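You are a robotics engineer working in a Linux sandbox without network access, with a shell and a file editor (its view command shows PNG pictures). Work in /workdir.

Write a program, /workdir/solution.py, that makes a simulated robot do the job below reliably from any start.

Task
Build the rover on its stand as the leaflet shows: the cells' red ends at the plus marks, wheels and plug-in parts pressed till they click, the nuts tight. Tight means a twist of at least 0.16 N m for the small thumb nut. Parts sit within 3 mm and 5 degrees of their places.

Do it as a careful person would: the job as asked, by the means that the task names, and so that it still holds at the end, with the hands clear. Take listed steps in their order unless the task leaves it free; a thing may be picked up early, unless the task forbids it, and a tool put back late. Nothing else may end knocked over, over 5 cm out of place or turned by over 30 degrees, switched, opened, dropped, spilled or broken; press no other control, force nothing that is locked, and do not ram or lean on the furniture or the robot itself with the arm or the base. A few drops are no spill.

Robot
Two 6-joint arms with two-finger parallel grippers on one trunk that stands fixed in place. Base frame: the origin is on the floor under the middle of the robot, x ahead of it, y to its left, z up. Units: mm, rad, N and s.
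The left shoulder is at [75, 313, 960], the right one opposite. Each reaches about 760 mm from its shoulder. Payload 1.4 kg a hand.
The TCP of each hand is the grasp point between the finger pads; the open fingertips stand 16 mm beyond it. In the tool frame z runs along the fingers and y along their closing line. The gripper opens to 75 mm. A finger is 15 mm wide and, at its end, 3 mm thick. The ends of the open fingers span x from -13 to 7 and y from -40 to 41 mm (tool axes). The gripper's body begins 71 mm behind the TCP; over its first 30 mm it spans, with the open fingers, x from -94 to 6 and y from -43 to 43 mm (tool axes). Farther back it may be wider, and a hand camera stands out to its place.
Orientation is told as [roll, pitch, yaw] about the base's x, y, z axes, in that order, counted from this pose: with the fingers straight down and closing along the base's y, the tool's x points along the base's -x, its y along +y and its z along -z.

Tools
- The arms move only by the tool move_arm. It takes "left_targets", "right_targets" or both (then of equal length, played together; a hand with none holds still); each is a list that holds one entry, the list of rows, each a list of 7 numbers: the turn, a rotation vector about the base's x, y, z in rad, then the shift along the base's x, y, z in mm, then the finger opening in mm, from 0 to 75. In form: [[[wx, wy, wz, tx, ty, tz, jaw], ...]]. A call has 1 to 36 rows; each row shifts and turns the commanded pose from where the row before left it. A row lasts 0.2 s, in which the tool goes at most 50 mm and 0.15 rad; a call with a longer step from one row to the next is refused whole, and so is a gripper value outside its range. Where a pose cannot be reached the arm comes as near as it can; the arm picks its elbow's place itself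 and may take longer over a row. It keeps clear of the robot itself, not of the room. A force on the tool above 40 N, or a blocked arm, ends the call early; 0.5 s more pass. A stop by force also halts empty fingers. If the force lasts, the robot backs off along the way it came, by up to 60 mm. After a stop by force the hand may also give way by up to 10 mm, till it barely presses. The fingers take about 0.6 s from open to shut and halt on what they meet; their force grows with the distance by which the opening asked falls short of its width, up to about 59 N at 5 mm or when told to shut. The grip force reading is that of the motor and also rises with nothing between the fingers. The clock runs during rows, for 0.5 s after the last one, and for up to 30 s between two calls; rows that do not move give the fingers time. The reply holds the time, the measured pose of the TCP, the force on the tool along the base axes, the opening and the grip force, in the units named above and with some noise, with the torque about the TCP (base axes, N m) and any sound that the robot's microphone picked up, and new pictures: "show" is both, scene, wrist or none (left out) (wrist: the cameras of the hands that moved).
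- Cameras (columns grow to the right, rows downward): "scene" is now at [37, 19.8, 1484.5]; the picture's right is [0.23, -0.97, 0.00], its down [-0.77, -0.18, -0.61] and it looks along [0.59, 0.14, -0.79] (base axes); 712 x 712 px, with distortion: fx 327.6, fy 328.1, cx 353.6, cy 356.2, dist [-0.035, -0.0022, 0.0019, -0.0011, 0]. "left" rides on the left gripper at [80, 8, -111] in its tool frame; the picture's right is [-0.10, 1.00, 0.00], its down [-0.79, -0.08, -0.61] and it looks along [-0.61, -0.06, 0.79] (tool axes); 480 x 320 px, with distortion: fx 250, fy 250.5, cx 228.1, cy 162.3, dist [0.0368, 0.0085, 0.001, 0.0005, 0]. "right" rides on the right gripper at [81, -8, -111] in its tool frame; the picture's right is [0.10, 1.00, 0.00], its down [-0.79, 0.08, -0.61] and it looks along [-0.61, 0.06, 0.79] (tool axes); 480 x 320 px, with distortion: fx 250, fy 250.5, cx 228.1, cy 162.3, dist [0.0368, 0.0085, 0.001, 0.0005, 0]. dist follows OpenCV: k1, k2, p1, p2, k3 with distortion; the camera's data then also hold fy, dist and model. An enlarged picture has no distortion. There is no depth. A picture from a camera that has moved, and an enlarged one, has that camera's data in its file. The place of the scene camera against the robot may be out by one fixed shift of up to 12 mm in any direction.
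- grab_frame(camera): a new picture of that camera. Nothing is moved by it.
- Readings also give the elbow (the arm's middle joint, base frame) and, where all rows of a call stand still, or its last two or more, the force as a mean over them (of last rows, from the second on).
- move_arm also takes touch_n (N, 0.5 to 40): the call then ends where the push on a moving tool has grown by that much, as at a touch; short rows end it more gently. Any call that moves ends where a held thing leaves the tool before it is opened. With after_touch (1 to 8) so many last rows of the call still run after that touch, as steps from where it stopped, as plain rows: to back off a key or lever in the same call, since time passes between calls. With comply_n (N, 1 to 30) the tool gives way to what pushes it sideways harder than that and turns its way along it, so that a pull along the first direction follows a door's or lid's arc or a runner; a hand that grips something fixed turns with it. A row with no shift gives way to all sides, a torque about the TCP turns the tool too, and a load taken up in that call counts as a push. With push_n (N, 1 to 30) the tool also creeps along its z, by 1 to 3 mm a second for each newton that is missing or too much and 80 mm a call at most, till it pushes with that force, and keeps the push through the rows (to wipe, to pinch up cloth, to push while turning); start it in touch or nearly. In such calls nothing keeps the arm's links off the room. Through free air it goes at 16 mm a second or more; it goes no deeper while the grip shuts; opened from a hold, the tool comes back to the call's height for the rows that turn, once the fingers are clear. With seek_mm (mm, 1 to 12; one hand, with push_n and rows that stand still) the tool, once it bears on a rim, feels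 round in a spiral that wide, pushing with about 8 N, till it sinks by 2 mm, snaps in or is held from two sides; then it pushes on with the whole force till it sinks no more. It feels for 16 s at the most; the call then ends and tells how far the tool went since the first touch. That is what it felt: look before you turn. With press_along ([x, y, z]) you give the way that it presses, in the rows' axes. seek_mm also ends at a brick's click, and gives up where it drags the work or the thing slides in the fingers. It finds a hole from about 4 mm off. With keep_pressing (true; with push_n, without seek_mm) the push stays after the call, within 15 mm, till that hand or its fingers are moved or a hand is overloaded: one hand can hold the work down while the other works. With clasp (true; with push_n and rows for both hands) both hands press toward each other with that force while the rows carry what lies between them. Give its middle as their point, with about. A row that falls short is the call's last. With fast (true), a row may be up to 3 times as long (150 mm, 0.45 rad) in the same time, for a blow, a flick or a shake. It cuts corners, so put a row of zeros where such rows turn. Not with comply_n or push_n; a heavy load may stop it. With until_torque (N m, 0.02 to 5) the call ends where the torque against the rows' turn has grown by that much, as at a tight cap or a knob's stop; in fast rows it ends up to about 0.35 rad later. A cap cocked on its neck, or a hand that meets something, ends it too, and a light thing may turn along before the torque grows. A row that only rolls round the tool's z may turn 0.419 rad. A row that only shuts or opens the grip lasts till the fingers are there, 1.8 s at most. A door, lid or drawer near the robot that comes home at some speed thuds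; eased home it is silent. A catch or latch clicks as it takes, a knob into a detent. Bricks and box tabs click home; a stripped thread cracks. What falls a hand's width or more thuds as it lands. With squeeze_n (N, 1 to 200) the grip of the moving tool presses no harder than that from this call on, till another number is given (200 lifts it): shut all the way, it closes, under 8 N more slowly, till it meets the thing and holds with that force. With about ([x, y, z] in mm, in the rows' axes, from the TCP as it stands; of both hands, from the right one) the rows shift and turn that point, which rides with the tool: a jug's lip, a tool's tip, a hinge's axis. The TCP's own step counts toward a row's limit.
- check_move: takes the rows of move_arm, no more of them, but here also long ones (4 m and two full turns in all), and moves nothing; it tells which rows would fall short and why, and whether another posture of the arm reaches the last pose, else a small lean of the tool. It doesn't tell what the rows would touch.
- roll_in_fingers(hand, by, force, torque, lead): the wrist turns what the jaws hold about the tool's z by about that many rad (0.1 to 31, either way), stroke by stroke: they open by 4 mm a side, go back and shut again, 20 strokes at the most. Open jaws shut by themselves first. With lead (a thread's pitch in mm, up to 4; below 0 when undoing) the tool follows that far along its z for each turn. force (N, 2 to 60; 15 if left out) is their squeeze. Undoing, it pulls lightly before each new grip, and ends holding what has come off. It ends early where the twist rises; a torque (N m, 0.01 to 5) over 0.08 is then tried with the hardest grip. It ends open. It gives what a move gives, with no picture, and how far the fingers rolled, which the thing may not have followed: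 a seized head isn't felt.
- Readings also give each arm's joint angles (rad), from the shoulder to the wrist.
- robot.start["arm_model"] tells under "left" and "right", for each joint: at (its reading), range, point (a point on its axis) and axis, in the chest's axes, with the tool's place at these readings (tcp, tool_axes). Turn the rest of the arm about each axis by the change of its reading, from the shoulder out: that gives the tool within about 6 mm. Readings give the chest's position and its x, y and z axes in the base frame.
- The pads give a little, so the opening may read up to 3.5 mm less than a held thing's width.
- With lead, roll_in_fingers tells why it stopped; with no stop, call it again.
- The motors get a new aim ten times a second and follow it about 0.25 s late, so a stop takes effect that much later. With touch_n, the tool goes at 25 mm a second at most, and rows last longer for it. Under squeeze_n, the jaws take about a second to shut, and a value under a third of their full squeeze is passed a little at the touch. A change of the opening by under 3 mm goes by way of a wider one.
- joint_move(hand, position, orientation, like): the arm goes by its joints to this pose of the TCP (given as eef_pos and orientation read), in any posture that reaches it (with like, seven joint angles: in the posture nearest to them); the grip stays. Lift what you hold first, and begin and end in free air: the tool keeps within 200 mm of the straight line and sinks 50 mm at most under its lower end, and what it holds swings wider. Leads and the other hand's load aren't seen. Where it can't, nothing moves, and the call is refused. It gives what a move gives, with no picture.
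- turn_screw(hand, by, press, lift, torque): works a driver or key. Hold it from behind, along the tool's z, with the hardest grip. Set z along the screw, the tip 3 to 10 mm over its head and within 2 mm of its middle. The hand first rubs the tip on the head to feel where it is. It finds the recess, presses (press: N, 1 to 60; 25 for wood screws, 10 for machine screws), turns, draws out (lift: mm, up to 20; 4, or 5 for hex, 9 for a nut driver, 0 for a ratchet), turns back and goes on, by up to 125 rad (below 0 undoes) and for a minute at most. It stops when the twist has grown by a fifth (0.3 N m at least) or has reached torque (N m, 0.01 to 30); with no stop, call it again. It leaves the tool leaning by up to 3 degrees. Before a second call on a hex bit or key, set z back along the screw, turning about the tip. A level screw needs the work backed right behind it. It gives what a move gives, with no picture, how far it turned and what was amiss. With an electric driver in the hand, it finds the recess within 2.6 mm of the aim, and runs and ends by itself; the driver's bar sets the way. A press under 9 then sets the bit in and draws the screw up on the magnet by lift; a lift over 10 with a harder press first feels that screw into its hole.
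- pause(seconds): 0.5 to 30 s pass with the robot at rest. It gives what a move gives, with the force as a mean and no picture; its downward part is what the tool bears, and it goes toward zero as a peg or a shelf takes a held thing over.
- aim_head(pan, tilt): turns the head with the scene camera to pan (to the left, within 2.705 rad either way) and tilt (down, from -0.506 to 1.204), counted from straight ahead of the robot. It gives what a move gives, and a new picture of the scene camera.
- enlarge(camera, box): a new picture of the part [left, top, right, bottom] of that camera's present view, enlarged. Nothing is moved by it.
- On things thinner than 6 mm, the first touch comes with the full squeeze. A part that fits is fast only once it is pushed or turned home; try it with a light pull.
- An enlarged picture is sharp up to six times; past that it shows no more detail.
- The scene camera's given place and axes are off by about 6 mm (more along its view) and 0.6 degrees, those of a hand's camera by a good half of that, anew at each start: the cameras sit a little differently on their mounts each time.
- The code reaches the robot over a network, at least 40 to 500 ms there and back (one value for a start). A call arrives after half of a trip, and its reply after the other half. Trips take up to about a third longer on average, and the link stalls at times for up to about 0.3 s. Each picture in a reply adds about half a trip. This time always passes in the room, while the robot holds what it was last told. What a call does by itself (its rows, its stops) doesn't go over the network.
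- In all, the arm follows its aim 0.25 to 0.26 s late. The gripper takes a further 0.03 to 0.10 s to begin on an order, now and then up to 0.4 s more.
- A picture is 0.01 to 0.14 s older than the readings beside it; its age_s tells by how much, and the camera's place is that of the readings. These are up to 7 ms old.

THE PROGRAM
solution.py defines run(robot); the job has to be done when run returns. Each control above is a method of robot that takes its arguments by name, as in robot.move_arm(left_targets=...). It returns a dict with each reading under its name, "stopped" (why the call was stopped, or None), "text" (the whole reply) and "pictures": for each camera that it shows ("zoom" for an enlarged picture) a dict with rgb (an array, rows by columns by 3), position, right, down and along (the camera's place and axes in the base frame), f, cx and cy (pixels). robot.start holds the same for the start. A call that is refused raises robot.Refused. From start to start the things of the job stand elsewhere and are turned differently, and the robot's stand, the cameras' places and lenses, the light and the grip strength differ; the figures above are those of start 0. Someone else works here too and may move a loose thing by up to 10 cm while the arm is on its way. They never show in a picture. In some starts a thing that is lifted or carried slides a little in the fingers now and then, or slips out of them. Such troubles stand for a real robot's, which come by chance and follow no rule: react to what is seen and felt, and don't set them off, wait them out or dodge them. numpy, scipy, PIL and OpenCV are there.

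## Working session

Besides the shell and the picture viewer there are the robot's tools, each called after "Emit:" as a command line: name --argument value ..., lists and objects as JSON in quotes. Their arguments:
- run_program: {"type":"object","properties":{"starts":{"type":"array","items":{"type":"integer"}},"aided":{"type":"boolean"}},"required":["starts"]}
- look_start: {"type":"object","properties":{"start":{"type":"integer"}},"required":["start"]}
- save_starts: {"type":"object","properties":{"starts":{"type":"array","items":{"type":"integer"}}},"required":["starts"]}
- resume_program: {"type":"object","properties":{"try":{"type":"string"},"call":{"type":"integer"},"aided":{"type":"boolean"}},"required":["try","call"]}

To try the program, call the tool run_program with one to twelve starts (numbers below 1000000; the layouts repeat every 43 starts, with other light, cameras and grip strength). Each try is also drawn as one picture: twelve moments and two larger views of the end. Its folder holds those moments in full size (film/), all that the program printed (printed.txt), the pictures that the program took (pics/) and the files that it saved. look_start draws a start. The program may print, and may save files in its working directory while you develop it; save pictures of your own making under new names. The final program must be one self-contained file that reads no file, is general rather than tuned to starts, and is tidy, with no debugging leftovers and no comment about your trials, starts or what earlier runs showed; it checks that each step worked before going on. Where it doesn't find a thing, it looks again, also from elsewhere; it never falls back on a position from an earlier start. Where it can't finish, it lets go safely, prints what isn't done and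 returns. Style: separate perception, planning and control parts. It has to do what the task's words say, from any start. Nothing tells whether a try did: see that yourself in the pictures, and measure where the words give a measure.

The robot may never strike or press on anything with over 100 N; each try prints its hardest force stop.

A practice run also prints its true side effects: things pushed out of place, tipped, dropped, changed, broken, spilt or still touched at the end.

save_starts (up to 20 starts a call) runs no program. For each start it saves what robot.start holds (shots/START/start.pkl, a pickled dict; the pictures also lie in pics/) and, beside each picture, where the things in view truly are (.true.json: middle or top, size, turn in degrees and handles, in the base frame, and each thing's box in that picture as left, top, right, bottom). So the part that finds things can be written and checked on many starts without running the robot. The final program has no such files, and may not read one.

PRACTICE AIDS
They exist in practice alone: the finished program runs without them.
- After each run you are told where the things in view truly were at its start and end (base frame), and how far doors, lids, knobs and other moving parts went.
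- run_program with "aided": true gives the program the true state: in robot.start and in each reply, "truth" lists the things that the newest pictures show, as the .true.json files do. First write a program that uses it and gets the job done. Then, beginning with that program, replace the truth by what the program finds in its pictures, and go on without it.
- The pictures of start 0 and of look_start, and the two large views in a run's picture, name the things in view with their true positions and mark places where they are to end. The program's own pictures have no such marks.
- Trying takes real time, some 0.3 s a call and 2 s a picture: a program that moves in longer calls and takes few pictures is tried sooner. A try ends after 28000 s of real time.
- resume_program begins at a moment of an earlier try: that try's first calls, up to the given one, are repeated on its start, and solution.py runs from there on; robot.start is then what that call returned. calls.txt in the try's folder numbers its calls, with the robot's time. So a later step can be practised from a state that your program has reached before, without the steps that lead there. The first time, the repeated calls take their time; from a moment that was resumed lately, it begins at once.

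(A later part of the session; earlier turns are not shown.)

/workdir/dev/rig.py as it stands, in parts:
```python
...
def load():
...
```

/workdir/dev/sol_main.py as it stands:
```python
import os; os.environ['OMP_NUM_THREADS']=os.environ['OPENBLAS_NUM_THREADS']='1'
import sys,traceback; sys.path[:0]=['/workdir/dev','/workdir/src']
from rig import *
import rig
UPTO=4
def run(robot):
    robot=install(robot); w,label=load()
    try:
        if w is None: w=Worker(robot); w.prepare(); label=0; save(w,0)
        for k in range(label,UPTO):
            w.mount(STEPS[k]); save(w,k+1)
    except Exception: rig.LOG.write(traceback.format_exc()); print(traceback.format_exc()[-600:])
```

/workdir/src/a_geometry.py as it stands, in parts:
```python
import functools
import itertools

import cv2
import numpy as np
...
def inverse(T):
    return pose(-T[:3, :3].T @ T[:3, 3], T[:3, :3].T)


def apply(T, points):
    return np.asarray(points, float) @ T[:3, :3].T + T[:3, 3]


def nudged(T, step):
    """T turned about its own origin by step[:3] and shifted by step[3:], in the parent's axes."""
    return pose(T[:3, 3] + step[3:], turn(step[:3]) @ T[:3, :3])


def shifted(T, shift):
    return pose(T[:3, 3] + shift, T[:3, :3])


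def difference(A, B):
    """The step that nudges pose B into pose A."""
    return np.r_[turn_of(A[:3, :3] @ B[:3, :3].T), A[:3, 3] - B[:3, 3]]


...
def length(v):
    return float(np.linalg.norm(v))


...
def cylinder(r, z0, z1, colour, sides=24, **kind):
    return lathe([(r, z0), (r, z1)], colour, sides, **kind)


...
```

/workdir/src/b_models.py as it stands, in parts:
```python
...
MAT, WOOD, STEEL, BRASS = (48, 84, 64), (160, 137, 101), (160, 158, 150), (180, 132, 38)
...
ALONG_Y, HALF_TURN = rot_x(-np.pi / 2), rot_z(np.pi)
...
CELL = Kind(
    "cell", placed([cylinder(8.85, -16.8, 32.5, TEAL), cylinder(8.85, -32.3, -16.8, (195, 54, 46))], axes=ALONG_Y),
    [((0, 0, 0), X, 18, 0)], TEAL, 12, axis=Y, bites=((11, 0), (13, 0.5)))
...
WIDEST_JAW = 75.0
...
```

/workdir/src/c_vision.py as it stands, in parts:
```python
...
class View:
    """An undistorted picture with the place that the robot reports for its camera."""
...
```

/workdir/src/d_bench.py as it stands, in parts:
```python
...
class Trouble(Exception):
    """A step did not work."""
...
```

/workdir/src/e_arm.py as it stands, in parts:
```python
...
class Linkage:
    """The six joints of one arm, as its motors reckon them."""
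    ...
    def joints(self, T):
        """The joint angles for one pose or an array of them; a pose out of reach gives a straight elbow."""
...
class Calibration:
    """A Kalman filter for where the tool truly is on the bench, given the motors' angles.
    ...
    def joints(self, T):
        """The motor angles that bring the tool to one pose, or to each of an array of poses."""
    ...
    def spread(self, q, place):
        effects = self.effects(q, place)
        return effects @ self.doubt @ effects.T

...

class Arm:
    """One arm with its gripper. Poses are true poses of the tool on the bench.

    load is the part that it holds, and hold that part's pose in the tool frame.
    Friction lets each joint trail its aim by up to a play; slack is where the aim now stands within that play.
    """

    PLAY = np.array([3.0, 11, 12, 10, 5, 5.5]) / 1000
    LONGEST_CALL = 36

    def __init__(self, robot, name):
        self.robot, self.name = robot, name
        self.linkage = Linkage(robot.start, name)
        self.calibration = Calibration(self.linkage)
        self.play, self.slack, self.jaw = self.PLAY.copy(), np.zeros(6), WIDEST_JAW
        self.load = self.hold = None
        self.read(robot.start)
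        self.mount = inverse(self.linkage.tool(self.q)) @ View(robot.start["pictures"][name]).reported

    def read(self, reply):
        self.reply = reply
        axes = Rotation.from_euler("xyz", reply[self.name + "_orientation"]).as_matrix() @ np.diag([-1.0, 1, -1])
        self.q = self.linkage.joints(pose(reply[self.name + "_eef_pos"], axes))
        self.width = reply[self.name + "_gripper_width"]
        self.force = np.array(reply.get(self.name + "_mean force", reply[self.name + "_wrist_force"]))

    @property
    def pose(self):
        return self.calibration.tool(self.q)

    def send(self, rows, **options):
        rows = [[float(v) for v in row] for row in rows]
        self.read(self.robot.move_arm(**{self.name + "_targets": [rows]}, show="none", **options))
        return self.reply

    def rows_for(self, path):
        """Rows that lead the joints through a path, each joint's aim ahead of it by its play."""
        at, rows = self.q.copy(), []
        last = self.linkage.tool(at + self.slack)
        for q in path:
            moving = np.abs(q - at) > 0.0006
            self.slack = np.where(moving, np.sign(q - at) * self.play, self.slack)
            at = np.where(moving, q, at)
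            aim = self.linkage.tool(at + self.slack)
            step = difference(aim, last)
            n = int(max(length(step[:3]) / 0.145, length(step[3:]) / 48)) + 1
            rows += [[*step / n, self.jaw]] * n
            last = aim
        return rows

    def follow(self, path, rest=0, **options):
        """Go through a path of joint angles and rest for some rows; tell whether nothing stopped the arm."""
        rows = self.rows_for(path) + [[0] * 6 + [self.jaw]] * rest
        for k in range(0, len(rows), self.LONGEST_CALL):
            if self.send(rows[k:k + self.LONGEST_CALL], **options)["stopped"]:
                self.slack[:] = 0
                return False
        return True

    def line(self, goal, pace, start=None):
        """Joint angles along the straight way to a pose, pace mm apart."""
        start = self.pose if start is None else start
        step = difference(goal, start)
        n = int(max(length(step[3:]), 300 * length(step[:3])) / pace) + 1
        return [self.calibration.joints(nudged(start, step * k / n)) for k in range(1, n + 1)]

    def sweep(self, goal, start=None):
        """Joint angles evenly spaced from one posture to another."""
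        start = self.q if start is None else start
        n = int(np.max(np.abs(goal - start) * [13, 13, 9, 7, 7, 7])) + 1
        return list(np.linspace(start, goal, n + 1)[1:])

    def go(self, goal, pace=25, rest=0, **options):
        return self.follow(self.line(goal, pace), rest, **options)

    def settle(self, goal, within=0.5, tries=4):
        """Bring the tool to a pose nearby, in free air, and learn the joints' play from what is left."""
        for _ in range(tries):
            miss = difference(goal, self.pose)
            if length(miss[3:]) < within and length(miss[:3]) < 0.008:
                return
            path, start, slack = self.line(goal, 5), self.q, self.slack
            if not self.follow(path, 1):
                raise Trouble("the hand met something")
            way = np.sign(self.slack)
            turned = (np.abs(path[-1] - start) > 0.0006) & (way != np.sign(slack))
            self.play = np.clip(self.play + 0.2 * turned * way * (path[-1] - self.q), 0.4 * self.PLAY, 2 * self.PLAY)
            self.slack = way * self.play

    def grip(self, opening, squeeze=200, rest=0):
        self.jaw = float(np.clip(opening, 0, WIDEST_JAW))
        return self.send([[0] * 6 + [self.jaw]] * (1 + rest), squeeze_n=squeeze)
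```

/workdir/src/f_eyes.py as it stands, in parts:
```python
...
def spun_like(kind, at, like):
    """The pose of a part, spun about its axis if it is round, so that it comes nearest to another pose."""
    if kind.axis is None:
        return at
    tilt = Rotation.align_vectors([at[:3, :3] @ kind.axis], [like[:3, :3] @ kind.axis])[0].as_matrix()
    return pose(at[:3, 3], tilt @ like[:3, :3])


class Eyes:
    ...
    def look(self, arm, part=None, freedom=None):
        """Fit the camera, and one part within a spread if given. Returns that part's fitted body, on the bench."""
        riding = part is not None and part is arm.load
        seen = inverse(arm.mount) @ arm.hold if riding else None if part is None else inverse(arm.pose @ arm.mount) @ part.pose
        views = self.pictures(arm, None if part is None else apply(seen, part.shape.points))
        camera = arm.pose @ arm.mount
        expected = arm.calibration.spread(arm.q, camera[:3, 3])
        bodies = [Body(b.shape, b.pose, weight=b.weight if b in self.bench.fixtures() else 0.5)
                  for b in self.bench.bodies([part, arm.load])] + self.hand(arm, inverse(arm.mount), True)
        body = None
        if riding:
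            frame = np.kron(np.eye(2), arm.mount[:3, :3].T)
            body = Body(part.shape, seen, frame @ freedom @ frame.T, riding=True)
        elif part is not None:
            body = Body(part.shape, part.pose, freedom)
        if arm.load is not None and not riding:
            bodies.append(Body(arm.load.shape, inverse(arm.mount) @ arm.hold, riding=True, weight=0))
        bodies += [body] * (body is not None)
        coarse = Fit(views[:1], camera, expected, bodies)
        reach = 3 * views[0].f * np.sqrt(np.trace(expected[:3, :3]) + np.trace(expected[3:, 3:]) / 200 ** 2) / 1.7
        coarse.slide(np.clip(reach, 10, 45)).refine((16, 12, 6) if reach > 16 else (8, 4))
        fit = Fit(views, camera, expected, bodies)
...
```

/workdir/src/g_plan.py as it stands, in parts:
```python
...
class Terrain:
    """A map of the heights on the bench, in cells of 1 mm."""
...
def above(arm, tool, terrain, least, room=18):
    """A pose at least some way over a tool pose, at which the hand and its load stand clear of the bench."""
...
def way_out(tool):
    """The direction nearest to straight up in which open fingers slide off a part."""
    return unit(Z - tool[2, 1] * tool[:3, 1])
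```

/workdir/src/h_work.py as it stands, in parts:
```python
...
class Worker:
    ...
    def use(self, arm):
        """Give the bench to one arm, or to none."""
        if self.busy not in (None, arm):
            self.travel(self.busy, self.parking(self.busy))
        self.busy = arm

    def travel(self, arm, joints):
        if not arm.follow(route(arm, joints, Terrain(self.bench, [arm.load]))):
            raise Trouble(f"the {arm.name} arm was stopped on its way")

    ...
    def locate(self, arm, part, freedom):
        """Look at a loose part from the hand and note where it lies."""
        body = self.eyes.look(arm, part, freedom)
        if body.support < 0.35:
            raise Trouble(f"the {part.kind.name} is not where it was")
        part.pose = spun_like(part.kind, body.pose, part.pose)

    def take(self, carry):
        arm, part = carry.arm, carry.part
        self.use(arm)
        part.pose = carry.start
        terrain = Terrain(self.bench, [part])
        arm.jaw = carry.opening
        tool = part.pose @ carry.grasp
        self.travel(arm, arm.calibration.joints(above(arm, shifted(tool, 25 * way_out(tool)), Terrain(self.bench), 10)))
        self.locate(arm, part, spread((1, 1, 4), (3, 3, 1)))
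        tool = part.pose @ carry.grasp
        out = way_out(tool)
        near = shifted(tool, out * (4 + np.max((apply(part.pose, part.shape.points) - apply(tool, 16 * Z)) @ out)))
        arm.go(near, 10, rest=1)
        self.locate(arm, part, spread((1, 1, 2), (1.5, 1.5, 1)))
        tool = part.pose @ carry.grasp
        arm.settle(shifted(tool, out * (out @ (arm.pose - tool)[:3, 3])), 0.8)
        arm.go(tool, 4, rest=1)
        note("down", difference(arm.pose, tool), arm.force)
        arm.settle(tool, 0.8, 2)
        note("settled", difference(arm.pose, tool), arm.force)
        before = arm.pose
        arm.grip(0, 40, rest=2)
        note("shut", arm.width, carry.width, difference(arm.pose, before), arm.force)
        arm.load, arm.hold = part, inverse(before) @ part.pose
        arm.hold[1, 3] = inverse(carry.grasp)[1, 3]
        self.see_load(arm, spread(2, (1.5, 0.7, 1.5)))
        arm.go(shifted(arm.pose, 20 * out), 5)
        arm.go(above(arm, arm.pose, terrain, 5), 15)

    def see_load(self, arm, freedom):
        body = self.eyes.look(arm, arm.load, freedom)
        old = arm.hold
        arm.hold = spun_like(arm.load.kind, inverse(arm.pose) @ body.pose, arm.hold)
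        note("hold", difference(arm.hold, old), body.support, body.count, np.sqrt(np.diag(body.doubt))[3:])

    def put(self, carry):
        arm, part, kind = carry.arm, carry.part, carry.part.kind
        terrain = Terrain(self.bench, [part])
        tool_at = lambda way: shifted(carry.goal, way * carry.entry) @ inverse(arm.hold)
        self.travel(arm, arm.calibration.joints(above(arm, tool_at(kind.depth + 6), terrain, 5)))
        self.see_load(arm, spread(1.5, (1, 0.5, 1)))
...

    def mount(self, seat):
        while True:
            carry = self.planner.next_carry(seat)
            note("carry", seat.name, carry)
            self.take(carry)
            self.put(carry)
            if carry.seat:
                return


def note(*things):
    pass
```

View /workdir/tmp/a.png

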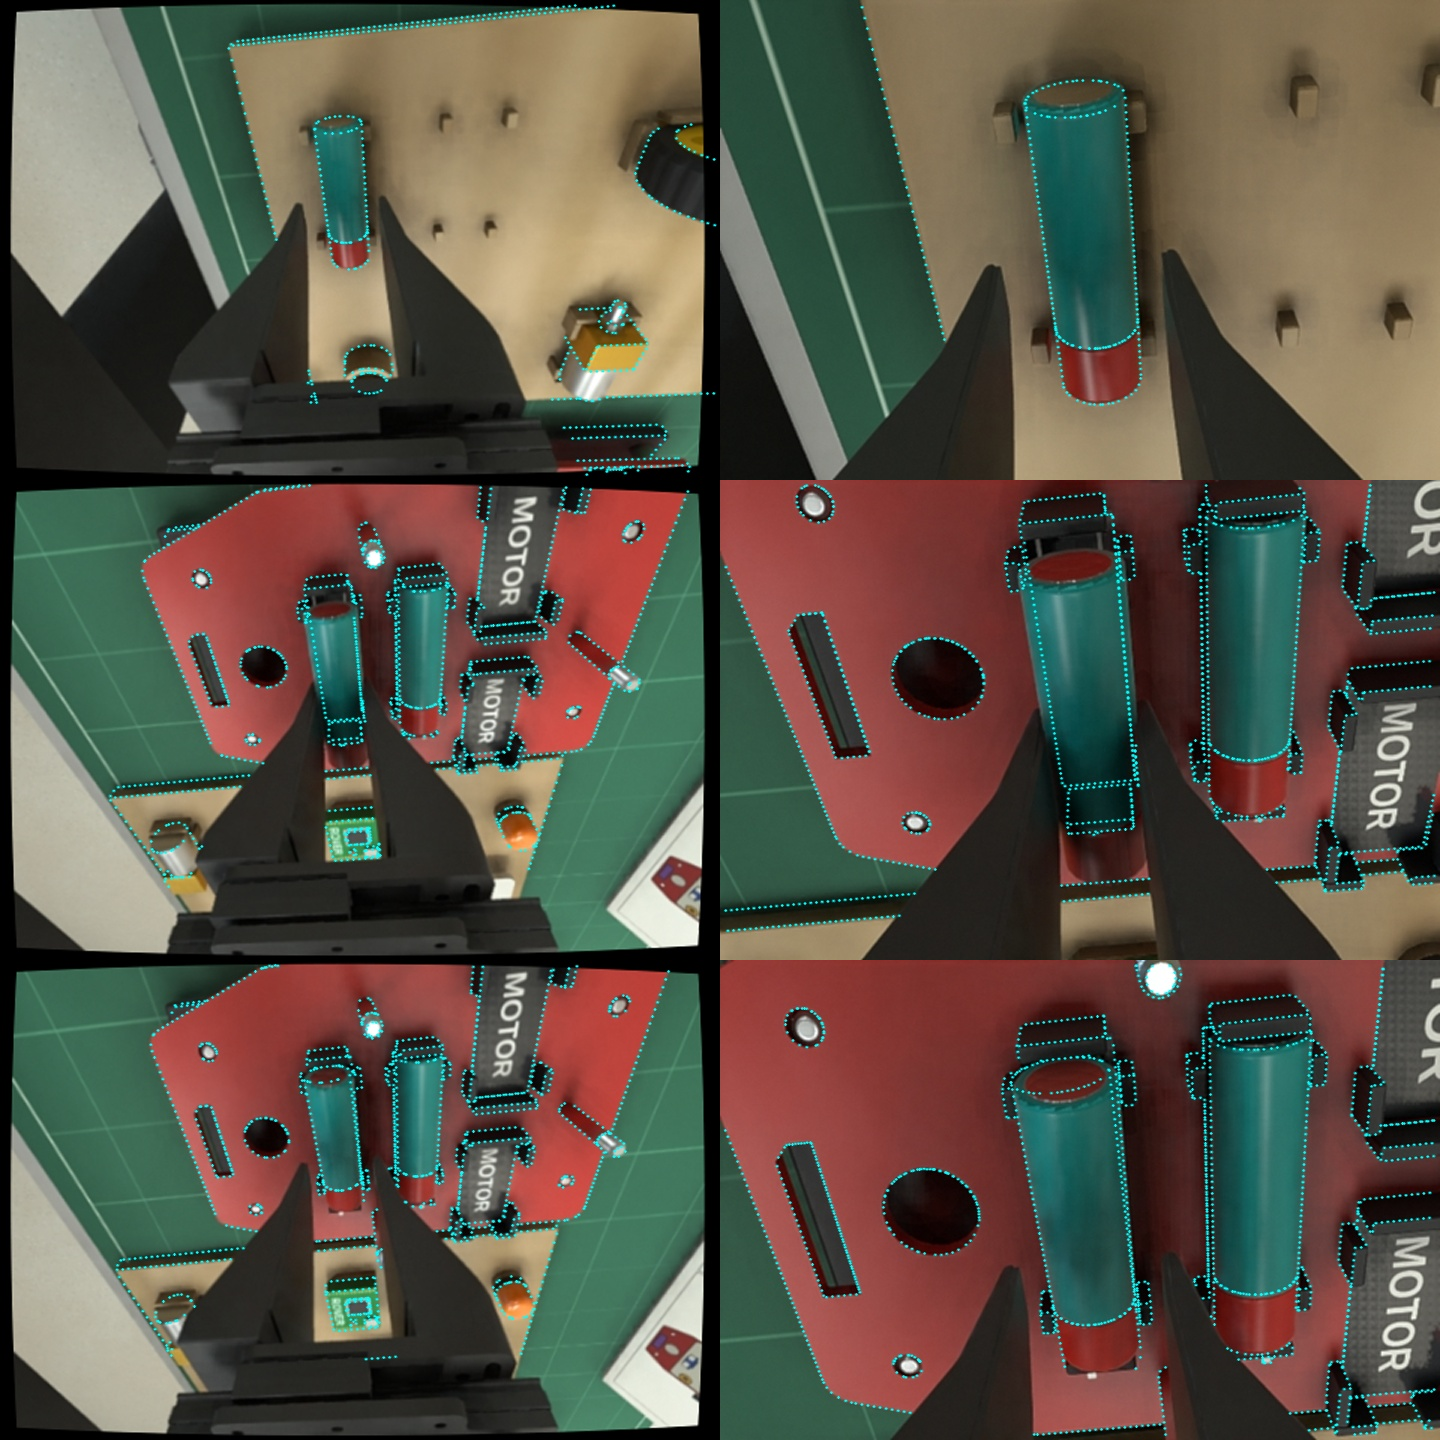

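```bash
cd /workdir; python3 - <<'E'
s=open('src/e_arm.py').read()
a=s.index("class Arm:")
s=s[:a]+'''class Arm:
    """One arm with its gripper. Poses are true poses of the tool on the bench.

    load is the part that it holds, and hold that part's pose in the tool frame. Friction lets each joint trail
    its aim by up to a play; aim is reckoned from the rows sent and drawn toward what the readings tell.
    """

    PLAY = np.array([2.6, 7.5, 3.0, 3.2, 3.4, 2.7]) / 1000
    LONGEST_CALL = 36

    def __init__(self, robot, name):
        self.robot, self.name = robot, name
        self.linkage = Linkage(robot.start, name)
        self.calibration = Calibration(self.linkage)
        self.load = self.hold = None
        self.jaw, self.sounds = WIDEST_JAW, []
        self.read(robot.start)
        self.aim, self.unsure = self.q, 3.0
        self.mount = inverse(self.linkage.tool(self.q)) @ View(robot.start["pictures"][name]).reported

    def read(self, reply):
        self.reply = reply
        axes = Rotation.from_euler("xyz", reply[self.name + "_orientation"]).as_matrix() @ np.diag([-1.0, 1, -1])
        self.q = self.linkage.joints(pose(reply[self.name + "_eef_pos"], axes))
        self.width = reply[self.name + "_gripper_width"]
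        self.force = np.array(reply.get(self.name + "_mean force", reply[self.name + "_wrist_force"]))

    @property
    def pose(self):
        return self.calibration.tool(self.q)

    def send(self, rows, **options):
        """Play some rows; tell whether they ran to their end."""
        for k in range(0, len(rows), self.LONGEST_CALL):
            call = [[float(v) for v in (*row, self.jaw)] for row in rows[k:k + self.LONGEST_CALL]]
            self.read(self.robot.move_arm(**{self.name + "_targets": [call]}, show="none", **options))
            self.sounds += re.findall(r"\\w+", " ".join(re.findall(r"heard:(.*)", self.reply["text"])))
            if self.reply["stopped"]:
                self.aim, self.unsure = self.q, 3.0
                return False
        return True

    def follow(self, path, rest=0, free=True, **options):
        """Lead the joints through a path, each one's aim ahead of it by its play, and rest for some rows."""
        path, rows = np.array([self.q, *path]), []
        leads = self.PLAY * np.tanh((path - path[np.maximum(np.arange(len(path)) - 4, 0)]) / 0.002)
        last, start = self.linkage.tool(self.aim), self.q
        for q in (path + leads)[1:]:
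            aim = self.linkage.tool(q)
            step = difference(aim, last)
            n = int(max(length(step[:3]) / 0.145, length(step[3:]) / 48)) + 1
            rows += [step / n] * n
            last, self.aim = aim, q
        if not self.send(rows + [np.zeros(6)] * rest, **options):
            return False
        self.unsure += 0.1 + 4 * length(self.q - start)
        if free:
            self.aim = self.aim + (self.q - path[-1]) * self.unsure / (1 + self.unsure)
            self.unsure /= 1 + self.unsure
        return True

    def line(self, goal, pace, start=None):
        """Joint angles along the straight way to a pose, pace mm apart."""
        start = self.pose if start is None else start
        step = difference(goal, start)
        n = int(max(length(step[3:]), 300 * length(step[:3])) / pace) + 1
        return [self.calibration.joints(nudged(start, step * k / n)) for k in range(1, n + 1)]

    def sweep(self, goal, start=None):
        """Joint angles evenly spaced from one posture to another."""
        start = self.q if start is None else start
        n = int(np.max(np.abs(goal - start) * [13, 13, 9, 7, 7, 7])) + 1
        return list(np.linspace(start, goal, n + 1)[1:])

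    def go(self, goal, pace, rest=0, **options):
        return self.follow(self.line(goal, pace), rest, **options)

    def settle(self, goal, way, within, tries=4):
        """Bring the tool near a pose in free air; a miss along one way counts for less."""
        for _ in range(tries):
            miss = difference(goal, self.pose)
            if length(miss[3:] - 0.6 * way * (way @ miss[3:])) < within and length(miss[:3]) < 0.012:
                return
            if not self.go(goal, 5):
                raise Trouble("the hand met something")

    def grip(self, opening, squeeze=200, rest=0):
        self.jaw = float(np.clip(opening, 0, WIDEST_JAW))
        self.send([np.zeros(6)] * (1 + rest), squeeze_n=squeeze)
'''
open('src/e_arm.py','w').write(s)
s=open('src/a_geometry.py').read().replace("import itertools\n","import itertools\nimport re\n"); open('src/a_geometry.py','w').write(s)
s=open('src/f_eyes.py').read()
s=s.replace("""        if riding:
            body.pose = fit.camera @ body.pose
        return body""","""        if riding:
            body = copy.copy(body)
            body.pose = fit.camera @ body.pose
        return body""")
open('src/f_eyes.py','w').write(s)
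s=open('src/a_geometry.py').read().replace("import functools\n","import copy\nimport functools\n"); open('src/a_geometry.py','w').write(s)
s=open('src/b_models.py').read()
s=s.replace("""cylinder(8.85, -32.3, -16.8, (195, 54, 46))], axes=ALONG_Y),""","""cylinder(8.85, -32.3, -16.8, (195, 54, 46)),
                    cylinder(7.3, 32, 32.6, STEEL, shiny=True)], axes=ALONG_Y),""")
open('src/b_models.py','w').write(s)
s=open('src/h_work.py').read()
a=s.index("    def take(self, carry):"); b=s.index("    def mount(self, seat):")
s=s[:a]+'''    def take(self, carry):
        arm, part = carry.arm, carry.part
        self.use(arm)
        part.pose = carry.start
        terrain = Terrain(self.bench, [part])
        arm.jaw = carry.opening
        tool = part.pose @ carry.grasp
        self.travel(arm, arm.calibration.joints(above(arm, shifted(tool, 25 * way_out(tool)), Terrain(self.bench), 10)))
        self.locate(arm, part, spread((1, 1, 4), (3, 3, 1)))
        tool = part.pose @ carry.grasp
        out = way_out(tool)
        near = shifted(tool, out * (4 + np.max((apply(part.pose, part.shape.points) - apply(tool, 16 * Z)) @ out)))
        arm.go(near, 8)
        self.locate(arm, part, spread((1, 1, 2), (1.5, 1.5, 0.5)))
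        tool = part.pose @ carry.grasp
        arm.settle(shifted(tool, out * (out @ (arm.pose - tool)[:3, 3])), out, 1.5)
        arm.go(tool, 4)
        note("down", difference(arm.pose, tool), arm.force)
        arm.settle(tool, 0 * out, 1.3, 2)
        note("settled", difference(arm.pose, tool), arm.force)
        before = arm.pose
        arm.grip(0, 40, rest=2)
        note("shut", arm.width, carry.width, difference(arm.pose, before), arm.force)
        closing = arm.pose[:3, 1]
        part.pose = shifted(part.pose, closing * (closing @ (arm.pose @ inverse(carry.grasp) - part.pose)[:3, 3]))
        self.locate(arm, part, spread((1, 1, 2), (1.5, 1.5, 0.4)))
        arm.load, arm.hold = part, inverse(arm.pose) @ part.pose
        note("held", difference(arm.hold, inverse(carry.grasp)))
        arm.follow(arm.line(shifted(arm.pose, 20 * out), 5) + arm.line(above(arm, shifted(arm.pose, 20 * out), terrain, 5), 15, shifted(arm.pose, 20 * out)))

    def see_load(self, arm, freedom):
        body = self.eyes.look(arm, arm.load, freedom)
        old = arm.hold
        arm.hold = spun_like(arm.load.kind, inverse(arm.pose) @ body.pose, arm.hold)
        note("hold", difference(arm.hold, old), body.support, body.count)

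    def put(self, carry):
        arm, part, kind = carry.arm, carry.part, carry.part.kind
        terrain = Terrain(self.bench, [part])
        tool_at = lambda way: shifted(carry.goal, way * carry.entry) @ inverse(arm.hold)
        self.travel(arm, arm.calibration.joints(above(arm, tool_at(kind.depth + 6), terrain, 5)))
        self.see_load(arm, spread(0.7, 0.4))
        arm.go(tool_at(kind.depth + 4), 6)
        self.see_load(arm, spread(0.3, 0.2))
        arm.settle(tool_at(kind.depth + 3), carry.entry, 0.7)
        note("ready", difference(arm.pose, tool_at(kind.depth + 3)), arm.force)
        arm.sounds = []
        if kind.clicks and carry.seat:
            for push in (10, 16, 24):
                arm.follow(arm.line(tool_at(-45), 2), free=False, touch_n=push)
                note("pushed", push, difference(arm.pose, tool_at(0)), arm.force)
                if "snap" in arm.sounds:
                    break
        else:
            arm.go(tool_at(-2), 2, rest=2, free=False)
            note("in", difference(arm.pose, tool_at(0)), arm.force)
        self.see_load(arm, spread(2, 2))
        note("seen", difference(arm.pose @ arm.hold, carry.goal))
        part.pose, part.seat = carry.goal, carry.seat
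        arm.load = None
        before = arm.pose
        arm.grip(carry.release, rest=1)
        note("opened", difference(arm.pose, before), arm.force)
        out = shifted(arm.pose, 20 * way_out(arm.pose))
        arm.follow(arm.line(out, 5) + arm.line(above(arm, out, Terrain(self.bench), 0), 15, out))
        body = self.eyes.look(arm, part, spread(3, 3))
        note("left", difference(body.pose, carry.goal), body.support)

'''+s[b:]
open('src/h_work.py','w').write(s)
E
sed -i 's/UPTO=4/UPTO=8/' dev/sol_main.py; cp dev/sol_main.py solution.py
```

```text
(no output)
```

Emit:
run_program --starts '[3,7]'

```text
start 3: the program ran to its end; ended at 540 s after 282 calls; force stops 0; side effects: none; picture: runs/012_start3/film.png
truly, at the start (base frame, mm): gear motor middle [415.0, 165.0, 762.0], turned -91.0 degrees; gear motor middle [254.0, -188.0, 762.0], turned -88.0 degrees; spacer middle [555.0, 282.0, 754.0], turned -91.0 degrees; spacer middle [472.0, 277.0, 764.0], turned -118.0 degrees; spacer middle [500.0, 150.0, 764.0], turned -90.0 degrees; rover deck middle [438.0, -289.0, 769.0], turned -89.0 degrees; rover cell middle [281.0, 270.0, 759.0], turned -90.0 degrees; rover cell middle [336.0, 270.0, 759.0], turned -90.0 degrees; ball caster middle [232.0, 122.0, 753.0], turned 17.0 degrees; line sensor middle [345.0, 145.0, 760.0], turned -90.0 degrees; drive wheel middle [419.0, 280.0, 778.0], turned -180.0 degrees; drive wheel middle [272.0, -313.0, 778.0], turned -179.0 degrees; small thumb nut middle [324.0, -157.0, 756.0], turned -89.0 degrees; small thumb nut middle [325.0, -217.0, 756.0], turned -89.0 degrees; small thumb nut middle [326.0, -277.0, 756.0], turned -89.0 degrees; control module middle [381.0, -167.0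, 760.0], turned -89.0 degrees
truly, at the end (base frame, mm): gear motor middle [457.0, 20.0, 788.0], turned 90.0 degrees; gear motor middle [456.0, -69.0, 788.0], turned 89.0 degrees; spacer middle [555.0, 282.0, 754.0], turned -91.0 degrees; spacer middle [472.0, 277.0, 764.0], turned -118.0 degrees; spacer middle [500.0, 150.0, 764.0], turned -90.0 degrees; rover deck middle [438.0, -289.0, 769.0], turned -89.0 degrees; rover cell middle [385.0, -25.0, 784.0], turned -90.0 degrees; rover cell middle [420.0, -25.0, 784.0], turned -90.0 degrees; ball caster middle [232.0, 122.0, 753.0], turned 17.0 degrees; line sensor middle [327.0, -25.0, 776.0], turned -90.0 degrees; drive wheel middle [457.0, 53.0, 787.0], turned 175.0 degrees; drive wheel middle [456.0, -102.0, 787.0], turned 176.0 degrees; small thumb nut middle [324.0, -157.0, 756.0], turned -89.0 degrees; small thumb nut middle [325.0, -217.0, 756.0], turned -89.0 degrees; small thumb nut middle [326.0, -277.0, 756.0], turned -89.0 degrees; control module middle [381.0, -167.0, 760.0], turned -89.0 degrees

start 7: the program ran to its end; ended at 278 s after 131 calls; force stops 0; side effects: none; picture: runs/012_start7/film.png
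truly, at the start (base frame, mm): gear motor middle [515.0, 165.0, 762.0], turned -90.0 degrees; gear motor middle [380.0, -194.0, 762.0], turned -88.0 degrees; spacer middle [613.0, 241.0, 764.0], turned -91.0 degrees; spacer middle [619.0, 280.0, 764.0], turned -24.0 degrees; spacer middle [600.0, 150.0, 764.0], turned -90.0 degrees; rover deck middle [562.0, -298.0, 769.0], turned -90.0 degrees; rover cell middle [381.0, 270.0, 759.0], turned -90.0 degrees; rover cell middle [436.0, 270.0, 759.0], turned -90.0 degrees; ball caster middle [637.0, 203.0, 763.0], turned -176.0 degrees; line sensor middle [445.0, 145.0, 760.0], turned -90.0 degrees; drive wheel middle [519.0, 280.0, 778.0], turned -180.0 degrees; drive wheel middle [396.0, -320.0, 778.0], turned -180.0 degrees; small thumb nut middle [450.0, -165.0, 756.0], turned -90.0 degrees; small thumb nut middle [450.0, -225.0, 756.0], turned -90.0 degrees; small thumb nut middle [450.0, -285.0, 756.0], turned -90.0 degrees; control module middle [507.0, -175.0, 760.0], turned -90.0 degrees
truly, at the end (base frame, mm): gear motor middle [515.0, 165.0, 762.0], turned -89.0 degrees; gear motor middle [380.0, -194.0, 762.0], turned -88.0 degrees; spacer middle [613.0, 241.0, 764.0], turned -91.0 degrees; spacer middle [619.0, 280.0, 764.0], turned -24.0 degrees; spacer middle [600.0, 150.0, 764.0], turned -90.0 degrees; rover deck middle [562.0, -298.0, 769.0], turned -90.0 degrees; rover cell middle [488.0, -17.0, 785.0], turned -94.0 degrees; rover cell middle [522.0, -20.0, 785.0], turned -93.0 degrees; ball caster middle [637.0, 203.0, 763.0], turned -176.0 degrees; line sensor middle [429.0, -14.0, 776.0], turned -94.0 degrees; drive wheel middle [519.0, 280.0, 778.0], turned -180.0 degrees; drive wheel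 middle [396.0, -320.0, 778.0], turned -180.0 degrees; small thumb nut middle [450.0, -165.0, 756.0], turned -90.0 degrees; small thumb nut middle [450.0, -225.0, 756.0], turned -90.0 degrees; small thumb nut middle [450.0, -285.0, 756.0], turned -90.0 degrees; control module middle [507.0, -175.0, 760.0], turned -90.0 degrees
Traceback (most recent call last):
  File "solution.py", line 11, in run
    w.mount(STEPS[k]); save(w,k+1)
    ~~~~~~~^^^^^^^^^^
  File "/workdir/src/h_work.py", line 135, in mount
    self.take(carry)
    ~~~~~~~~~^^^^^^^
  File "/workdir/src/h_work.py", line 71, in take
    self.locate(arm, part, spread((1, 1, 4), (3, 3, 1)))
    ~~~~~~~~~~~^^^^^^^^^^^^^^^^^^^^^^^^^^^^^^^^^^^^^^^^^
  File "/workdir/src/h_work.py", line 60, in locate
    raise Trouble(f"the {part.kind.name} is not where it was")
d_bench.Trouble: the caster is not where it was
```

```bash
cd /workdir; grep -v "  look\|down\|settled" runs/012_start3/log.txt | cut -c1-230
```

```text
35 === checkpoint 0 t 63.80 cpu 20.42
35 carry rear cell left cost 0.1 w18 +12 +8 (7, 0, 45, 0.32) (7, 0, 44, 0.27)
43 shut 17.10 18 <-0.2 -0.1 -0.2 | -0.2 -0.6 -0.5> [0.5 0.1 1.4]
45 held <-0.1 0.0 -0.2 | 0.7 -0.3 -0.6>
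49 hold <0.0 0.1 0.1 | -0.1 -0.1 0.0> 0.59 251
52 hold <0.0 -0.0 0.0 | 0.0 0.1 0.0> 0.58 231
56 ready <0.1 0.2 0.2 | -0.7 0.6 -1.2> [-1.3 1.2 -0.7]
   [57 move_arm {'touch_n': 10}] stopped in row 18 (left hand): the force on the tool changed by as much as was asked; the commanded pose now lies on the row's line, as far along as the tool got
57 pushed 10 <-0.5 -0.1 0.2 | -0.0 -0.6 6.0> [2.3 -3.8 -0.1]
   [58 move_arm {'touch_n': 16}] heard: snap | stopped in row 22 (left hand): the force on the tool changed by as much as was asked; the commanded pose now lies on the row's line, as far along as the tool got
58 pushed 16 <-0.2 0.2 0.0 | -0.9 -1.0 0.1> [-0.4 0.0 -1.4]
60 hold <-0.0 -1.0 -0.0 | -0.2 -0.3 -0.7> 0.45 184
60 seen <-1.4 -0.1 0.1 | -0.3 -1.1 -0.6>
61 opened <0.5 -0.1 0.0 | 0.2 1.1 -1.3> [-1.8 1.8 0.1]
64 left <-0.7 0.0 0.4 | 0.0 -0.1 0.5> 0.73
65 === checkpoint 1 t 120.10 cpu 34.12
65 carry front cell left cost 0.0 w18 +12 +8 (0, 0, 52, 0.32) (0, 0, 52, 0.27)
75 shut 16.70 18 <-0.1 -0.1 -0.2 | 0.2 0.2 0.4> [1.0 -0.3 -0.1]
77 held <0.3 -0.0 -0.2 | 0.9 -0.2 0.6>
81 hold <0.0 0.2 0.1 | 0.0 -0.2 -0.1> 0.62 214
84 hold <-0.0 -0.0 -0.1 | -0.0 0.0 -0.0> 0.56 205
87 ready <-0.0 0.1 0.2 | 0.3 -0.3 -0.6> [-0.9 0.6 -1.0]
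   [88 move_arm {'touch_n': 10}] stopped in row 18 (left hand): the force on the tool changed by as much as was asked; the commanded pose now lies on the row's line, as far along as the tool got
88 pushed 10 <-0.3 -0.2 0.1 | -0.8 -0.7 4.7> [0.9 -1.0 -1.7]
   [89 move_arm {'touch_n': 16}] heard: snap | stopped in row 24 (left hand): the force on the tool changed by as much as was asked; the commanded pose now lies on the row's line, as far along as the tool got
89 pushed 16 <-0.2 -0.1 0.1 | -2.0 -1.7 -0.0> [1.0 -0.5 -1.3]
91 hold <-0.0 -0.6 -0.2 | -0.5 -0.3 0.3> 0.49 172
91 seen <-1.0 -0.2 0.5 | -0.3 -0.9 -1.1>
92 opened <-0.0 -0.0 -0.0 | 0.5 0.3 -1.1> [0.9 -0.6 -0.2]
95 left <-0.4 0.0 0.5 | 0.0 0.1 1.2> 0.66
96 === checkpoint 2 t 176.70 cpu 47.21
96 carry line sensor left cost 0.3 w14 +12 +8 (0, 0, 52, 0.32) (0, 0, 52, 0.32)
108 shut 13.10 14 <-0.1 -0.1 0.1 | 0.1 0.4 -0.6> [0.1 -0.4 1.2]
110 held <0.7 0.0 -0.4 | 0.7 -0.3 0.3>
114 hold <0.0 0.1 0.1 | 0.2 0.0 -0.2> 0.87 241
117 hold <-0.0 -0.0 0.1 | 0.0 0.0 -0.0> 0.83 240
117 ready <0.3 0.0 -0.1 | 0.6 -0.1 0.9> [0.5 -1.2 1.6]
   [118 move_arm {'touch_n': 10}] heard: snap | stopped in row 17 (left hand): the force on the tool changed by as much as was asked; the commanded pose now lies on the row's line, as far along as the tool got
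118 pushed 10 <0.3 0.0 0.0 | -0.3 -0.1 1.3> [0.5 -0.6 -1.7]
120 hold <-0.5 0.6 0.1 | 0.4 0.2 -0.3> 0.84 240
120 seen <0.9 -0.4 -0.1 | 0.1 0.6 1.0>
121 opened <-0.1 0.2 0.0 | -0.7 1.3 -3.1> [0.7 -1.3 -0.3]
124 left <1.4 0.5 -0.1 | -0.1 0.6 1.0> 0.95
125 === checkpoint 3 t 224.40 cpu 61.54
125 carry caster left cost 0.3 w27 +12 +8 (3, 0, 56, 0.32) (0, 0, 52, 0.32)
   [126 move_arm ] left hand out of reach, approached as far as the arm can: row 13 (row 13: the arm would meet the robot's body; short by 14.0 mm and 0.052 rad)
   [129 move_arm ] left hand out of reach, approached as far as the arm can: row 1 (row 1: the arm would meet the robot's body; short by 9.0 mm and 0.017 rad)
   [136 move_arm ] left hand out of reach, approached as far as the arm can: row 2 (row 2: the arm would meet the robot's body; short by 4.0 mm and 0.0 rad)
   [137 move_arm ] left hand out of reach, approached as far as the arm can: row 9 (row 9: the arm would meet the robot's body; short by 5.0 mm and 0.0 rad)
   [138 move_arm ] left hand out of reach, approached as far as the arm can: row 9 (row 9: the arm would meet the robot's body; short by 5.0 mm and 0.0 rad)
139 shut 0.00 27 <-0.1 0.2 0.1 | -1.1 0.3 -1.0> [0.1 0.1 0.4]
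141 held <0.9 -0.3 0.1 | -3.6 1.8 53.5>
145 hold <-0.0 0.0 0.0 | -0.0 -0.0 -0.0> 0.06 107
148 hold <0.0 0.0 0.0 | -0.0 0.0 -0.0> 0.02 106
149 ready <0.1 0.0 0.0 | -0.1 0.1 0.5> [-2.8 1.4 0.2]
150 pushed 10 <0.3 0.2 0.0 | -0.3 0.5 -45.9> [-2.7 4.4 0.3]
151 pushed 16 <0.1 -0.0 0.0 | -0.3 -0.1 -45.8> [1.8 -1.9 -0.4]
152 pushed 24 <0.1 -0.0 0.0 | -0.4 0.1 -46.0> [0.7 -0.7 -0.5]
154 hold <-0.0 0.0 -0.0 | -0.0 0.0 0.0> 0.00 0
154 seen <0.2 -0.4 0.0 | 0.7 1.3 -46.5>
155 opened <-0.1 -0.1 -0.0 | 1.2 -0.8 3.2> [-1.5 1.5 -0.0]
158 left <0.0 -0.2 -0.0 | -0.5 -0.1 -0.2> 0.00
159 === checkpoint 4 t 288.00 cpu 73.85
159 carry left motor left cost 0.1 w25 +12 +8 (14, 0, 37, 0.31) (14, 0, 37, 0.32)
168 shut 24.50 25 <-0.5 0.2 -0.1 | 0.0 -0.4 -0.5> [-0.4 0.0 0.4]
170 held <0.2 -0.1 -0.1 | 1.7 -0.1 -0.6>
174 hold <0.1 -0.6 -0.0 | -0.1 -0.0 -0.1> 0.85 301
177 hold <-0.0 -0.1 -0.0 | -0.0 -0.0 0.0> 0.88 308
181 ready <0.2 0.2 -0.0 | -0.7 1.6 -2.5> [0.6 1.1 -1.6]
   [182 move_arm {'touch_n': 10}] stopped in row 18 (left hand): the force on the tool changed by as much as was asked; the commanded pose now lies on the row's line, as far along as the tool got
182 pushed 10 <0.1 -0.2 0.1 | -0.1 0.7 -0.0> [1.4 -0.4 0.0]
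   [183 move_arm {'touch_n': 16}] stopped in row 18 (left hand): the force on the tool changed by as much as was asked; the commanded pose now lies on the row's line, as far along as the tool got
183 pushed 16 <-0.2 -0.4 -0.1 | -0.1 1.0 0.8> [1.2 -0.5 -0.2]
184 pushed 24 <-0.2 -0.2 0.2 | 0.1 -0.2 -2.8> [-2.4 3.4 17.5]
186 hold <0.5 0.4 0.0 | 0.1 0.0 -0.4> 0.87 277
186 seen <0.2 0.1 0.1 | 0.3 -0.3 -0.3>
187 opened <-0.4 0.2 0.3 | 1.4 -1.4 -3.5> [-2.5 2.2 15.3]
190 left <0.1 0.7 0.2 | 0.3 -0.3 -0.5> 0.86
191 === checkpoint 5 t 357.40 cpu 96.81
191 carry right motor right cost 0.0 w25 +12 +8 (7, 0, 44, 0.32) (7, 0, 44, 0.32)
200 shut 24.60 25 <-0.4 -0.3 -0.3 | -0.4 -0.4 -0.7> [0.3 -0.2 0.9]
202 held <0.0 -0.2 -0.1 | 0.3 -0.2 -1.2>
206 hold <-0.1 -0.1 -0.4 | -0.1 -0.1 0.0> 0.88 279
209 hold <0.0 -0.1 0.1 | -0.0 0.0 -0.0> 0.89 281
212 ready <-0.0 -0.1 -0.2 | 0.4 -0.1 0.6> [0.5 -0.5 -2.0]
   [213 move_arm {'touch_n': 10}] stopped in row 20 (right hand): the force on the tool changed by as much as was asked; the commanded pose now lies on the row's line, as far along as the tool got
213 pushed 10 <-0.1 0.3 0.1 | -1.2 0.4 -0.7> [-0.9 -0.3 1.1]
   [214 move_arm {'touch_n': 16}] stopped in row 22 (right hand): the force on the tool changed by as much as was asked; the commanded pose now lies on the row's line, as far along as the tool got
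214 pushed 16 <-0.1 0.2 -0.1 | -1.0 -0.0 0.9> [0.7 -0.2 -0.2]
215 pushed 24 <-0.0 -0.2 -0.3 | -0.8 0.1 -3.6> [-2.4 -0.9 18.9]
217 hold <-0.4 -0.1 0.1 | 0.1 0.0 -0.1> 0.89 261
217 seen <-0.3 0.0 -0.3 | 0.2 -0.3 -0.3>
218 opened <0.2 -0.6 -0.1 | 1.8 1.1 -5.3> [-1.3 0.0 16.1]
221 left <-0.7 0.1 -0.2 | 0.6 -0.6 0.4> 0.91
222 === checkpoint 6 t 426.70 cpu 115.17
222 carry left wheel left cost 0.0 w56 +12 +8 (0, 0, 52, 0.32) (0, 0, 52, 0.26)
231 shut 54.80 56 <-0.1 -0.1 -0.0 | -0.2 0.2 -1.2> [-0.5 -0.3 0.3]
233 held <0.2 0.2 -0.0 | -1.2 -0.1 -1.8>
237 hold <0.0 -0.0 0.0 | -0.1 -0.0 0.0> 0.81 265
240 hold <0.0 0.0 0.0 | 0.0 -0.0 -0.0> 0.81 274
241 ready <0.1 0.1 0.1 | 0.3 0.7 -0.3> [4.4 -2.9 -0.4]
   [242 move_arm {'touch_n': 10}] heard: snap | stopped in row 17 (left hand): the force on the tool changed by as much as was asked; the commanded pose now lies on the row's line, as far along as the tool got
242 pushed 10 <2.7 1.2 0.5 | -1.1 -0.8 1.9> [1.7 -1.5 0.0]
244 hold <0.0 -0.0 0.0 | 0.0 -0.0 -0.1> 0.79 273
244 seen <2.4 1.2 0.5 | -0.5 -0.3 1.4>
245 opened <-0.2 -0.0 0.1 | 0.2 -0.3 -0.8> [0.9 -0.4 0.2]
248 left <-0.1 0.6 0.2 | 0.2 0.4 -1.1> 0.75
249 === checkpoint 7 t 477.80 cpu 129.56
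249 carry right wheel right cost 0.0 w56 +12 +8 (0, 0, 52, 0.32) (0, 0, 52, 0.19)
261 shut 55.10 56 <-0.2 -0.1 0.0 | 1.4 -0.2 -0.5> [-0.4 0.1 0.2]
263 held <-0.1 0.3 -0.3 | -0.0 0.0 -1.1>
267 hold <0.0 0.1 0.0 | 0.1 -0.0 -0.1> 0.97 274
270 hold <-0.0 -0.0 -0.0 | -0.0 -0.0 0.0> 0.92 251
274 ready <0.2 -0.1 0.1 | -0.4 0.4 -0.4> [2.1 1.2 -0.2]
   [275 move_arm {'touch_n': 10}] heard: snap | stopped in row 21 (right hand): the force on the tool changed by as much as was asked; the commanded pose now lies on the row's line, as far along as the tool got
275 pushed 10 <-4.0 1.0 -0.9 | -1.1 -0.1 0.2> [0.8 0.2 0.3]
277 hold <0.0 3.8 0.0 | 0.0 0.0 -0.5> 0.93 188
277 seen <-0.2 1.1 -1.0 | -0.4 -0.9 0.3>
278 opened <0.1 0.0 -0.0 | -0.0 0.4 -0.0> [-0.7 -0.4 -0.0]
281 left <0.4 -1.1 -0.9 | -0.5 -0.9 -0.6> 0.92
282 === checkpoint 8 t 539.90 cpu 147.30
```

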